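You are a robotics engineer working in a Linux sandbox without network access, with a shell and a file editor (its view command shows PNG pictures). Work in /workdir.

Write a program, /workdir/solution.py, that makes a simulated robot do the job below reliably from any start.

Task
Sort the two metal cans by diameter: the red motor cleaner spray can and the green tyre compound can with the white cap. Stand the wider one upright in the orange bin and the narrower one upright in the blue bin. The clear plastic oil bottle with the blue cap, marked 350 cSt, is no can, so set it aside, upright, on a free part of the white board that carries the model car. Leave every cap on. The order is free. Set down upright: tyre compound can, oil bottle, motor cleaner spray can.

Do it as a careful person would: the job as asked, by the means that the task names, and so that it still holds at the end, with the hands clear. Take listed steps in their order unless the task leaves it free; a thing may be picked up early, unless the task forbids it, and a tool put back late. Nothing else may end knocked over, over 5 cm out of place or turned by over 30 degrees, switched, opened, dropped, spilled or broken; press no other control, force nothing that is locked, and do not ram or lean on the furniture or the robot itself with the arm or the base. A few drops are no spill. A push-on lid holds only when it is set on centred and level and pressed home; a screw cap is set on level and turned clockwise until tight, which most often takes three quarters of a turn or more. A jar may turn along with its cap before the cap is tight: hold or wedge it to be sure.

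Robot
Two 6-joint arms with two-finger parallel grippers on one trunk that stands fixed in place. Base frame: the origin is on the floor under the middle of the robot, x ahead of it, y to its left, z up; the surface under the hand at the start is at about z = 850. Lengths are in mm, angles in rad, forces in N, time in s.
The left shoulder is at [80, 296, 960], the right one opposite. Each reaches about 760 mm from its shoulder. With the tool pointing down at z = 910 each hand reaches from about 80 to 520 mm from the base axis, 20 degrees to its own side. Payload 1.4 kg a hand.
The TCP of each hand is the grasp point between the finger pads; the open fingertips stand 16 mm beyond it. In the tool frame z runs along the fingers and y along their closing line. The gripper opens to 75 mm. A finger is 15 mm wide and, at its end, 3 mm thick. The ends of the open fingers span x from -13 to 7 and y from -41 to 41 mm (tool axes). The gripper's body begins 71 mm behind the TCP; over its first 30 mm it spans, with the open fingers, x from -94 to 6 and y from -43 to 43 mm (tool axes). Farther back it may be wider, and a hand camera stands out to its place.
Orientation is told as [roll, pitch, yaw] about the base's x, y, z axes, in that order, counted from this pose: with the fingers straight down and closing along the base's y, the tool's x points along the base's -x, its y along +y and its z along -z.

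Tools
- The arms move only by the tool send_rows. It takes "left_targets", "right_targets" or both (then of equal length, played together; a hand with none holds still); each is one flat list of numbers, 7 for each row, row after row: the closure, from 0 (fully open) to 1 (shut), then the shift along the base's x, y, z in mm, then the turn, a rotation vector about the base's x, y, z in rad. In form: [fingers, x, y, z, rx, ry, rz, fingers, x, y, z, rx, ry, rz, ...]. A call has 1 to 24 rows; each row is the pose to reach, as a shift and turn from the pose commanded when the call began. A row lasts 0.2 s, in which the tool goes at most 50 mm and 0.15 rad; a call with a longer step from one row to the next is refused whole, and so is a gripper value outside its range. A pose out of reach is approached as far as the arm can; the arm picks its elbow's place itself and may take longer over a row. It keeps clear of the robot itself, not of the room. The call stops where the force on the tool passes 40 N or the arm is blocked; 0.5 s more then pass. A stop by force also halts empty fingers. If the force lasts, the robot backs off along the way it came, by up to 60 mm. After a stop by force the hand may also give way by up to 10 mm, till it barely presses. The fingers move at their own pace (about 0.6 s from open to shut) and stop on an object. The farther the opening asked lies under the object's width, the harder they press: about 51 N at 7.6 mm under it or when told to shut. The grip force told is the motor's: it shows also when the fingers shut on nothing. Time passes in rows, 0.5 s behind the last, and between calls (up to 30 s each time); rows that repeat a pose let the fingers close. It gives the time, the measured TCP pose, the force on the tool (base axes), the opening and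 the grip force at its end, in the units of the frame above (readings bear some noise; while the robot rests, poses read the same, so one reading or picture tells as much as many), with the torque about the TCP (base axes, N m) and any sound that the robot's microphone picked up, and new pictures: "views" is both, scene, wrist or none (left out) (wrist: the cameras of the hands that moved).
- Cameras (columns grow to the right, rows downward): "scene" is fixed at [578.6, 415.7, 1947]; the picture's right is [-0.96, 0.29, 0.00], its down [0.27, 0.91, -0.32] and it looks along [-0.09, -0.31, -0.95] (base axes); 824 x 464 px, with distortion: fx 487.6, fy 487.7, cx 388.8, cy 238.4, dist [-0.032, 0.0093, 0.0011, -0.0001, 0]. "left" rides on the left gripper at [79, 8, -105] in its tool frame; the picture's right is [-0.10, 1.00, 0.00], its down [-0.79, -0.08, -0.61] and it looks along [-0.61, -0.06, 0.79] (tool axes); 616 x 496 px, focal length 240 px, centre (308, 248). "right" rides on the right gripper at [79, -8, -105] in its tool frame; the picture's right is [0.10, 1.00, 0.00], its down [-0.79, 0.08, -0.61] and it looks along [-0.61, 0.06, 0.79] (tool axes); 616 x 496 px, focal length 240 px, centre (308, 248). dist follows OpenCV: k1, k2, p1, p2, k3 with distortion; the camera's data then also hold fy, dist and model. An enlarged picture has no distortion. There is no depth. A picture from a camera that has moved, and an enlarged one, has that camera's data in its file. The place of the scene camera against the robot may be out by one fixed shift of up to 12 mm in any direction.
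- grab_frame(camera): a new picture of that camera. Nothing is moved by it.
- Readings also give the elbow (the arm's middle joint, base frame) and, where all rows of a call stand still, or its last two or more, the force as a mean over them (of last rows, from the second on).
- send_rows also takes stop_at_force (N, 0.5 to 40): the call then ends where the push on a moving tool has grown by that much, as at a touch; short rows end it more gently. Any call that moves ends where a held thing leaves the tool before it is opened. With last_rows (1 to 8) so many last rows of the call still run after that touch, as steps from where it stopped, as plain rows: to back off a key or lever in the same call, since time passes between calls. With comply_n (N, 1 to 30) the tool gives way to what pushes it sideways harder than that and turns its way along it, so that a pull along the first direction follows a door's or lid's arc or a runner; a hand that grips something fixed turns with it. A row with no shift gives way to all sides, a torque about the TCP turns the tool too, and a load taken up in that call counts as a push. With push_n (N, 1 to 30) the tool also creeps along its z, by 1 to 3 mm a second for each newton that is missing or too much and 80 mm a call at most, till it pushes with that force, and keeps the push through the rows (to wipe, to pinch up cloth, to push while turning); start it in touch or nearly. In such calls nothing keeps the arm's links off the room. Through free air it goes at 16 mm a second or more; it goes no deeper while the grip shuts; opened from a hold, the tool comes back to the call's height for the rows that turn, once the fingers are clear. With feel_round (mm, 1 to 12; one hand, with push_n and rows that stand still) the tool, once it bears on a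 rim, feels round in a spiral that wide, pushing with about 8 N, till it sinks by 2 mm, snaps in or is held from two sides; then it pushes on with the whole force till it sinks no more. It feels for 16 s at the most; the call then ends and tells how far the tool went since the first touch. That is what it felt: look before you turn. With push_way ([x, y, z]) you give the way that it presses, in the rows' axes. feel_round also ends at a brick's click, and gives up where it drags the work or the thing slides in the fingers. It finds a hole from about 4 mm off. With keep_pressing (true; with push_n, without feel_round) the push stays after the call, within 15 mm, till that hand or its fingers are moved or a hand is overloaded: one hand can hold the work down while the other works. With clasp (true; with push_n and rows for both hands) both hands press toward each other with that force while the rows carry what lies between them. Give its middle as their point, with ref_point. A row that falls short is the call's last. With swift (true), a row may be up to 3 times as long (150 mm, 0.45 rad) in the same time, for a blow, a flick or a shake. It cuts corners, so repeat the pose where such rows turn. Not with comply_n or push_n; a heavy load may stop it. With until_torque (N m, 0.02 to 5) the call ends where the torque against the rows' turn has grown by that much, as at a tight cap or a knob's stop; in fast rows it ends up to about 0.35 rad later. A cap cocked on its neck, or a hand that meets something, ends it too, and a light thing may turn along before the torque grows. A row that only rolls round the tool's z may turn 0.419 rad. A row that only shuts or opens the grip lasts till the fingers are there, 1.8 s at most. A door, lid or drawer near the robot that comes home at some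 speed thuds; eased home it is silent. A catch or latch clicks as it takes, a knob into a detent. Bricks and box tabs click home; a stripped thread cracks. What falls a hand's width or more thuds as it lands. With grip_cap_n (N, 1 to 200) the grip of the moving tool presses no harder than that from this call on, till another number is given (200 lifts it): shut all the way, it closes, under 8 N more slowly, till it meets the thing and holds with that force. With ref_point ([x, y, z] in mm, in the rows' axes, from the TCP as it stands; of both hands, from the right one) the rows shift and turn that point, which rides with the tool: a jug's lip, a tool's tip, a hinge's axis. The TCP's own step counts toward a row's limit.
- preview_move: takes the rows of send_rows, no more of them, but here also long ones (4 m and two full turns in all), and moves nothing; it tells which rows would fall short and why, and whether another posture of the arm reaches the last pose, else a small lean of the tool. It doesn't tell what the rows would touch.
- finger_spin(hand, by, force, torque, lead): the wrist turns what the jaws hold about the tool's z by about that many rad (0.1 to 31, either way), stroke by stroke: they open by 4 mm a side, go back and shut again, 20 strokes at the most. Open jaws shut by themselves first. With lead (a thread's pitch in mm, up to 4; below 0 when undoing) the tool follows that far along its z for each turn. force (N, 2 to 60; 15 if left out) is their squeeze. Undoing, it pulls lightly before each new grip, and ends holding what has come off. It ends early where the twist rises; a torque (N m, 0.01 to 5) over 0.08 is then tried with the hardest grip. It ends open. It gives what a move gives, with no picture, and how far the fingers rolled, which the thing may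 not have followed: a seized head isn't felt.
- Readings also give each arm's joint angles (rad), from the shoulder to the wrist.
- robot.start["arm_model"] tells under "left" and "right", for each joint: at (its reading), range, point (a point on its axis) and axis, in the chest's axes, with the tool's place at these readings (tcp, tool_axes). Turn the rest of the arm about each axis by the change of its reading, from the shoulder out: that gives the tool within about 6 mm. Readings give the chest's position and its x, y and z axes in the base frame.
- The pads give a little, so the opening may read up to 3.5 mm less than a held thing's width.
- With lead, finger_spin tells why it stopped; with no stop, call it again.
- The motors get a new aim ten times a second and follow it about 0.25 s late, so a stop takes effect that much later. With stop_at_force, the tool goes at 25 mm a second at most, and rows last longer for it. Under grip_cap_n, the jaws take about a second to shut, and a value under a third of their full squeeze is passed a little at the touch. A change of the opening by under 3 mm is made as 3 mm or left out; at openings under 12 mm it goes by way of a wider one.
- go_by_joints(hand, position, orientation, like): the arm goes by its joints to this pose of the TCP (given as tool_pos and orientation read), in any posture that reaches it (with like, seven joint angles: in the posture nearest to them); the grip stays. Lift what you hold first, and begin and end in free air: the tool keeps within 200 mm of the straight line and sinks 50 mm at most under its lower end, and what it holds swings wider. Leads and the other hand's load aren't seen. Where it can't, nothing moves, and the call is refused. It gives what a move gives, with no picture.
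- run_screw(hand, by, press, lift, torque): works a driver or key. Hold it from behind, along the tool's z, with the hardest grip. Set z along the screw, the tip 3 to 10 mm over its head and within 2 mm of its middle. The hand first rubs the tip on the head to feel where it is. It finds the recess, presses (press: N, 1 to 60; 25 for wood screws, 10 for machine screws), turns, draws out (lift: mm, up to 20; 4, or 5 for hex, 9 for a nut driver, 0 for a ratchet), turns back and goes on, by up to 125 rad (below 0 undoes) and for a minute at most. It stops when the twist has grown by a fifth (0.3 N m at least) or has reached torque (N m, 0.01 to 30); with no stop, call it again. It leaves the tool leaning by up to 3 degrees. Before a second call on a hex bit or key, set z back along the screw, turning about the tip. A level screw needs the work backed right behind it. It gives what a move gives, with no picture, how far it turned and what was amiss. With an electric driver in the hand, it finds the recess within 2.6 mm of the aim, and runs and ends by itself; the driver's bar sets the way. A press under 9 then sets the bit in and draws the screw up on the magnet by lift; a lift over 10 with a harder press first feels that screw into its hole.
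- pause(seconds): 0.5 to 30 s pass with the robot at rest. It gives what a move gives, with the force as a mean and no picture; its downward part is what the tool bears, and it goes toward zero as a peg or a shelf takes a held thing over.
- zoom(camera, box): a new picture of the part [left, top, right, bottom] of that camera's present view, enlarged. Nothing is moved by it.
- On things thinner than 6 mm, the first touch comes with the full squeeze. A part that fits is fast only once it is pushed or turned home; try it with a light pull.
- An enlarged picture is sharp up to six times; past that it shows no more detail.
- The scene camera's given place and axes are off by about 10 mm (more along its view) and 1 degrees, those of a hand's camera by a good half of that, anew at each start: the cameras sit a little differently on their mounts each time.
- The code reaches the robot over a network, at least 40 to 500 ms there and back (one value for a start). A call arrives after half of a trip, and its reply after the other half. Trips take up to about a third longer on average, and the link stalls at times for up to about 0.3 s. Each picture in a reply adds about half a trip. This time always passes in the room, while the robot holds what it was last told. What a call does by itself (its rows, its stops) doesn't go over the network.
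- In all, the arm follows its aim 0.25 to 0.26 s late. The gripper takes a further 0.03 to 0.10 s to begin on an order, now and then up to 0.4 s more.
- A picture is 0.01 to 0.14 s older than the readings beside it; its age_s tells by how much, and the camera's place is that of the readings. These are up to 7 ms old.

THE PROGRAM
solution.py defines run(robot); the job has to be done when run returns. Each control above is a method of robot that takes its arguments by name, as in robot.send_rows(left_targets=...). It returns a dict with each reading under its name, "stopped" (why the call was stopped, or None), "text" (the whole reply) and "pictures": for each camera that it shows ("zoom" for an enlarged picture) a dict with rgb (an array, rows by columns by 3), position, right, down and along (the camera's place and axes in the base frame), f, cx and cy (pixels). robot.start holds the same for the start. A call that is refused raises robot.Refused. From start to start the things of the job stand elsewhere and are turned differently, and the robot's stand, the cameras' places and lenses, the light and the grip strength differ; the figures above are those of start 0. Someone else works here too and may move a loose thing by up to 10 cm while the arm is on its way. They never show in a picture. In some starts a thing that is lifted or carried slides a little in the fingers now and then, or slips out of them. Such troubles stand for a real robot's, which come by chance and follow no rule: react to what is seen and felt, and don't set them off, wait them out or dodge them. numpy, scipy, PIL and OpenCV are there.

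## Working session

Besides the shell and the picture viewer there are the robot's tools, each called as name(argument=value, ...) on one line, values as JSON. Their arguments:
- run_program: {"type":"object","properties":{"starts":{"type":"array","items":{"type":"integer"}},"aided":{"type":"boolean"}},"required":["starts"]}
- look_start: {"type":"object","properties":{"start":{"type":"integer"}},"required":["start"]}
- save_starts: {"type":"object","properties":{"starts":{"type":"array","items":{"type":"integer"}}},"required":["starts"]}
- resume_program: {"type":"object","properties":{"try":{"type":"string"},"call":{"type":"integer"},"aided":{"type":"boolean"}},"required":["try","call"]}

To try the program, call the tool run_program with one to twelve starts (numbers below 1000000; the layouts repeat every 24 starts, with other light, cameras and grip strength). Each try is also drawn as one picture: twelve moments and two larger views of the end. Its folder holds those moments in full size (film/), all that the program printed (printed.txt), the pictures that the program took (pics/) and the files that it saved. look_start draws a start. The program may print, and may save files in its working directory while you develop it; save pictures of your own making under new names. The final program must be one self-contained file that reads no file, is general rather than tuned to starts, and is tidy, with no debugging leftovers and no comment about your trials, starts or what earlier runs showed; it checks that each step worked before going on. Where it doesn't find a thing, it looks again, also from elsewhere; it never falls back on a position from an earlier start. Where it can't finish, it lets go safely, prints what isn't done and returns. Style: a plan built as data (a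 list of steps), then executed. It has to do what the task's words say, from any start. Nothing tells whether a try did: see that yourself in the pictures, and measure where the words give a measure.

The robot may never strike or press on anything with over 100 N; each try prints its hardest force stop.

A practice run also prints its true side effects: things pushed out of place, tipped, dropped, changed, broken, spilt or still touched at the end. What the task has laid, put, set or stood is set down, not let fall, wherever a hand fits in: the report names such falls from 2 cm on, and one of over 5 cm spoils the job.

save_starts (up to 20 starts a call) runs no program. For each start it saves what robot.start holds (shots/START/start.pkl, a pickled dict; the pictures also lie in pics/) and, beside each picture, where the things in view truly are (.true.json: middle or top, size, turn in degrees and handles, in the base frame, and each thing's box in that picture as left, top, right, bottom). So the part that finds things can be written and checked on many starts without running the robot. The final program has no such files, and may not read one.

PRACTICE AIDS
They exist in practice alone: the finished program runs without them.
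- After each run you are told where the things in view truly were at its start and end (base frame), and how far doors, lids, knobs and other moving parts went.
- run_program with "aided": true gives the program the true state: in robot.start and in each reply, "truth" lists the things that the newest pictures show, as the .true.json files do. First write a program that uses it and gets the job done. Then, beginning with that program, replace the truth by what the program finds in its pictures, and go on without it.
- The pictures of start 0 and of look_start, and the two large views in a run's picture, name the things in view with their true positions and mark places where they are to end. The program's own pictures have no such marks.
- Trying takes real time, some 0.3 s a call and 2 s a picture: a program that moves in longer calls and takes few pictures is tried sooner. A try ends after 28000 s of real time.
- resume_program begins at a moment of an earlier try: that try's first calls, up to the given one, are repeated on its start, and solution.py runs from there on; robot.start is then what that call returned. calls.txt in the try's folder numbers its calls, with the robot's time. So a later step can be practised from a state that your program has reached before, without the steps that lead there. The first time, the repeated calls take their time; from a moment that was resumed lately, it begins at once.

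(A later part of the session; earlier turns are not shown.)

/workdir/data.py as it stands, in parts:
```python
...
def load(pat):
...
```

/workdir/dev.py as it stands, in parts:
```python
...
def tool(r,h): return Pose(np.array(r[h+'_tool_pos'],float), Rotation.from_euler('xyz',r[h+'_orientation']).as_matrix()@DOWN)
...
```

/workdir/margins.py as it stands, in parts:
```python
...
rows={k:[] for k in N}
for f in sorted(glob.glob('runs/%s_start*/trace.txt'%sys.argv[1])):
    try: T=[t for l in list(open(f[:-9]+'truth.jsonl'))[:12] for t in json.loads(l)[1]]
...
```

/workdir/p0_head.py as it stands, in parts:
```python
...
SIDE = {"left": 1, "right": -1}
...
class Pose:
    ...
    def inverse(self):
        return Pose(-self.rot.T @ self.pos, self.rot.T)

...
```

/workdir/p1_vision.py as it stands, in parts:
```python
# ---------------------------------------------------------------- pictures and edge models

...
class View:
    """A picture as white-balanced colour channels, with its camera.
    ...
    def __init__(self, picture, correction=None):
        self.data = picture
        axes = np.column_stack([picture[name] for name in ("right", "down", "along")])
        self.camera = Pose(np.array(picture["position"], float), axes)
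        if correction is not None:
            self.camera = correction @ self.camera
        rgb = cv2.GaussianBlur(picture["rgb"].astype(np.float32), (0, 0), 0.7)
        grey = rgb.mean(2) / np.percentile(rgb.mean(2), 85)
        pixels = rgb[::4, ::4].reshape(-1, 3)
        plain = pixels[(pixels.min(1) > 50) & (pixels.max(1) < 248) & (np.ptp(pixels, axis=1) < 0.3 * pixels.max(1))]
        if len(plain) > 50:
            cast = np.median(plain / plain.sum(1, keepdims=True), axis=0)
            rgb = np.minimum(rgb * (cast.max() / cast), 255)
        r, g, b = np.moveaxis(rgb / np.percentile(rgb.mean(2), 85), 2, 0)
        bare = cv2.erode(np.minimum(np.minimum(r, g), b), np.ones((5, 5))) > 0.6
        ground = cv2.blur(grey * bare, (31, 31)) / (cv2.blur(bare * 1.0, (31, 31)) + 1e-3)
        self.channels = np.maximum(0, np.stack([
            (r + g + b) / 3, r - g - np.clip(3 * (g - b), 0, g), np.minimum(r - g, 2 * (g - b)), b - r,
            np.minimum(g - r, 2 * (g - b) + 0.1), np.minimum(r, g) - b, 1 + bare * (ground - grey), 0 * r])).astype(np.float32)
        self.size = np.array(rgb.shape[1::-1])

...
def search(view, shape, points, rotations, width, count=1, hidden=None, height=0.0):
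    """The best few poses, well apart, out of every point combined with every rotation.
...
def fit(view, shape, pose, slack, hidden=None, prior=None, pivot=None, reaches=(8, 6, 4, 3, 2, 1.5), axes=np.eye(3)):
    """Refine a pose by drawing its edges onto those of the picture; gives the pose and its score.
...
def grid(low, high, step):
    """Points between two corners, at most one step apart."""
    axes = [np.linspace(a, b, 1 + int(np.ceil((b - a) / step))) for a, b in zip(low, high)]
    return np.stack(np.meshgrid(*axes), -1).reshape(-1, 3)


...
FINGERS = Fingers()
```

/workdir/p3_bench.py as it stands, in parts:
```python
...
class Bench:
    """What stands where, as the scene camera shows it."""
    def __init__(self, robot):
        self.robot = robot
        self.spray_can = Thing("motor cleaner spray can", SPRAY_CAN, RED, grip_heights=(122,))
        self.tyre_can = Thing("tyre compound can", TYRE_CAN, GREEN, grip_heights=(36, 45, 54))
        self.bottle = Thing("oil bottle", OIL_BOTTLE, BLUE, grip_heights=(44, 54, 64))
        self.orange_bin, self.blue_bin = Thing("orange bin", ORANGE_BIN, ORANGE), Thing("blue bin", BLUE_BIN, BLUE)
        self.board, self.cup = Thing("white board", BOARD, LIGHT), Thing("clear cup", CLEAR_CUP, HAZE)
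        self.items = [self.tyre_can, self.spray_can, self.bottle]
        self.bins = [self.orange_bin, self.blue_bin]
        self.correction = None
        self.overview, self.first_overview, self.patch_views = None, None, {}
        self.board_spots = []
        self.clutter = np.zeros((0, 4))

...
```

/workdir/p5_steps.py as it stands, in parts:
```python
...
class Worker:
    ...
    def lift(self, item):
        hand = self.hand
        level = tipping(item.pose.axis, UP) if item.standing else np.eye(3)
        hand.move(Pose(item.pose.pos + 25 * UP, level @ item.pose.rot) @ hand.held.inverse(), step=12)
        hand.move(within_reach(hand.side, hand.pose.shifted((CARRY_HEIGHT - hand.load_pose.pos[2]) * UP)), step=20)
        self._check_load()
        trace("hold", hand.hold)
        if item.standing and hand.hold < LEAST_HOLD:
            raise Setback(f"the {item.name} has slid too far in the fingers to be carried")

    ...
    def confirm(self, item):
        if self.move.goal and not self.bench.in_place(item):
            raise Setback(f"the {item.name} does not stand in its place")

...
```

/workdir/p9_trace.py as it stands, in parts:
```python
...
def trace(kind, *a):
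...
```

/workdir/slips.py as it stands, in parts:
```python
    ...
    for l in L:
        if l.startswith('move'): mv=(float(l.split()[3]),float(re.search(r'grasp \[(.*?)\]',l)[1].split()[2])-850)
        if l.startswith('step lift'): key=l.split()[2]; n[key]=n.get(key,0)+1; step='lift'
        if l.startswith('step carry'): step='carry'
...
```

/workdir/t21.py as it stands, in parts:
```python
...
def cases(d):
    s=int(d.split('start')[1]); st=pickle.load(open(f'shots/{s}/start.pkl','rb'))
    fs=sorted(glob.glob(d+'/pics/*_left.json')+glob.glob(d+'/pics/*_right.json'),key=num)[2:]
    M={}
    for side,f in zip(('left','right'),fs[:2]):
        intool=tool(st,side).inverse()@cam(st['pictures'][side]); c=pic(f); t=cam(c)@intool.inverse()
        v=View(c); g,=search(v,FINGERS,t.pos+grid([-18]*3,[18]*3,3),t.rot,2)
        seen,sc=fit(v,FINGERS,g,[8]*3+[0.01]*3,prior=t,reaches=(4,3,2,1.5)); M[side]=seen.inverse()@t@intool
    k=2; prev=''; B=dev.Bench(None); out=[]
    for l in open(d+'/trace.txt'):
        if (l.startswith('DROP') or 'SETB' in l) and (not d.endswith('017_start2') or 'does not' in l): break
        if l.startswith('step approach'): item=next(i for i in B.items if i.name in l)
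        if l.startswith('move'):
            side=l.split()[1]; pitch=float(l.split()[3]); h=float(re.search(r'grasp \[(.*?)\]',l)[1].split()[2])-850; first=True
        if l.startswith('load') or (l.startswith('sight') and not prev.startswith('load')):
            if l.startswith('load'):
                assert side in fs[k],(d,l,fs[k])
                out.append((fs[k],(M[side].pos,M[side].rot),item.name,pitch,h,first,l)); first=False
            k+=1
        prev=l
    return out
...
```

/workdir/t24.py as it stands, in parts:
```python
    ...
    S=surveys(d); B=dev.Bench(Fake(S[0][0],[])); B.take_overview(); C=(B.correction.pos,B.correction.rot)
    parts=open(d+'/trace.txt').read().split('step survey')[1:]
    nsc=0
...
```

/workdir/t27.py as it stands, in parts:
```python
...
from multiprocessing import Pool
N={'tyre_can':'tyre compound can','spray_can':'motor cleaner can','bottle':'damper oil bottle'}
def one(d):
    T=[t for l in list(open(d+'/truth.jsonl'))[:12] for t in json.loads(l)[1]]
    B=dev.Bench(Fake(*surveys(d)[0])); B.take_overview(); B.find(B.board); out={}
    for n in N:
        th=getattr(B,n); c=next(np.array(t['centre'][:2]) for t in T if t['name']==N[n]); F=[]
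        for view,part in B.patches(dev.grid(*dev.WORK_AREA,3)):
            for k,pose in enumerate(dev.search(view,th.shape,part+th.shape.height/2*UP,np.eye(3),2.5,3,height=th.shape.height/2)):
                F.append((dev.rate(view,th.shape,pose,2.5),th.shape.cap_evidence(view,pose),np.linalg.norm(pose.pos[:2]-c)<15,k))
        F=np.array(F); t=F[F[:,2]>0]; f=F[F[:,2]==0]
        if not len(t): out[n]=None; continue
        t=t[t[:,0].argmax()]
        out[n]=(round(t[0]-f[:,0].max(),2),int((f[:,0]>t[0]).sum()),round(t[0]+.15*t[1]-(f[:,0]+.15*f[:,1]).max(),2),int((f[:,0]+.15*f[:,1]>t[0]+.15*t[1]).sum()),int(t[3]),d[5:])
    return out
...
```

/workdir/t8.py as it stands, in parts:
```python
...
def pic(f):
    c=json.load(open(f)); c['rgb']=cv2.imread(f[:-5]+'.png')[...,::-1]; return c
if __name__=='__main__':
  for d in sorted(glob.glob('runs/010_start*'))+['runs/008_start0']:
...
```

```bash
cd /workdir && cat t8.py | head -12 | cut -c1-200; cat > t29.py <<'EOF'
# sequences: reference picture + in-hand pictures, with true shifts
from t8 import *
import re,dev,json
from multiprocessing import Pool
num=lambda f:int(f.split('/')[-1].split('_')[0])
def cam(c): return Pose(np.array(c['position'],float),np.column_stack([c[x] for x in ('right','down','along')]))
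st=pickle.load(open('shots/0/start.pkl','rb'))
INTOOL={s:tool(st,s).inverse()@cam(st['pictures'][s]) for s in SIDE}
TN={'mot':'motor cleaner can','tyr':'tyre compound can','oil':'damper oil bottle'}
def cases(d):
  try:
    fs=sorted(glob.glob(d+'/pics/*_left.json')+glob.glob(d+'/pics/*_right.json'),key=num)[2:]
    TR=dict(json.loads(l) for l in open(d+'/truth.jsonl'))
    def true(f,name):
        for k in range(num(f),num(f)-3,-1):
            for t in TR.get(k,[]):
                if t['name']==TN[name[:3]]: return np.array(t['centre'],float)
    M={}
    for side,f in zip(('left','right'),fs[:2]):
        c=pic(f); t=cam(c)@INTOOL[side].inverse()
        v=View(c); g,=search(v,FINGERS,t.pos+grid([-18]*3,[18]*3,3),t.rot,2)
        seen,sc=fit(v,FINGERS,g,[8]*3+[0.01]*3,prior=t,reaches=(4,3,2,1.5)); M[side]=seen.inverse()@t@INTOOL[side]
    k=2; prev=''; B=dev.Bench(None); out=[]; cur=None
    for l in open(d+'/trace.txt'):
        if l.startswith('DROP') or 'does not stand' in l: break
        if 'SETB' in l and 'slid too far' not in l: cur=None
        if l.startswith('step approach'): item=next(i for i in B.items if i.name in l)
        if l.startswith('move'):
            side=l.split()[1]; pitch=float(l.split()[3]); h=float(re.search(r'grasp \[(.*?)\]',l)[1].split()[2])-850
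        if l.startswith('step lift'):
            cur=dict(ref=fs[k-1],M=(M[side].pos,M[side].rot),name=item.name,pitch=pitch,h=h,side=side,true0=true(fs[k-1],item.name),loads=[])
            if h>30: out.append(cur)
        if l.startswith('load') or (l.startswith('sight') and not prev.startswith('load')):
            if l.startswith('load') and cur:
                assert side in fs[k],(d,l,fs[k])
                cur['loads'].append((fs[k],true(fs[k],item.name),l))
            k+=1
        prev=l
    return out
  except Exception as e:
    print(d,repr(e)[:200]); return []
if __name__=='__main__':
    ds=[d for r in ('014','015','016','017','018','019','021','022','023') for d in sorted(glob.glob('runs/%s_start*'%r))]
    A=[c for o in Pool(2).map(cases,ds) for c in o if c['loads']]
    pickle.dump(A,open('loads2.pkl','wb')); print(len(A),sum(len(c['loads']) for c in A),sum(t is None for c in A for _,t,_ in c['loads']),sum(c['true0'] is None for c in A))
EOF
time python3 t29.py
```

```text
from dev import *
import json
def pic(f):
    c=json.load(open(f)); c['rgb']=cv2.imread(f[:-5]+'.png')[...,::-1]; return c
if __name__=='__main__':
  for d in sorted(glob.glob('runs/010_start*'))+['runs/008_start0']:
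    s=int(d.split('start')[1])
    for f in sorted(glob.glob(d+'/pics/*_scene.json'))[1::2]:
        v=View(pic(f))
        by=[t for t in json.load(open(f'shots/{s}/pics/000_scene.true.json'))['things'] if t['name']=='set-up board'][0]['centre'][1]
        out=[]
        P=grid([270,-640,850],[560,640,850],3); P=P[v.tint(BARE,P+58*UP,28)>0.93]
184 888 156 2
real	0m9.232s
user	0m12.728s
sys	0m4.307s
```

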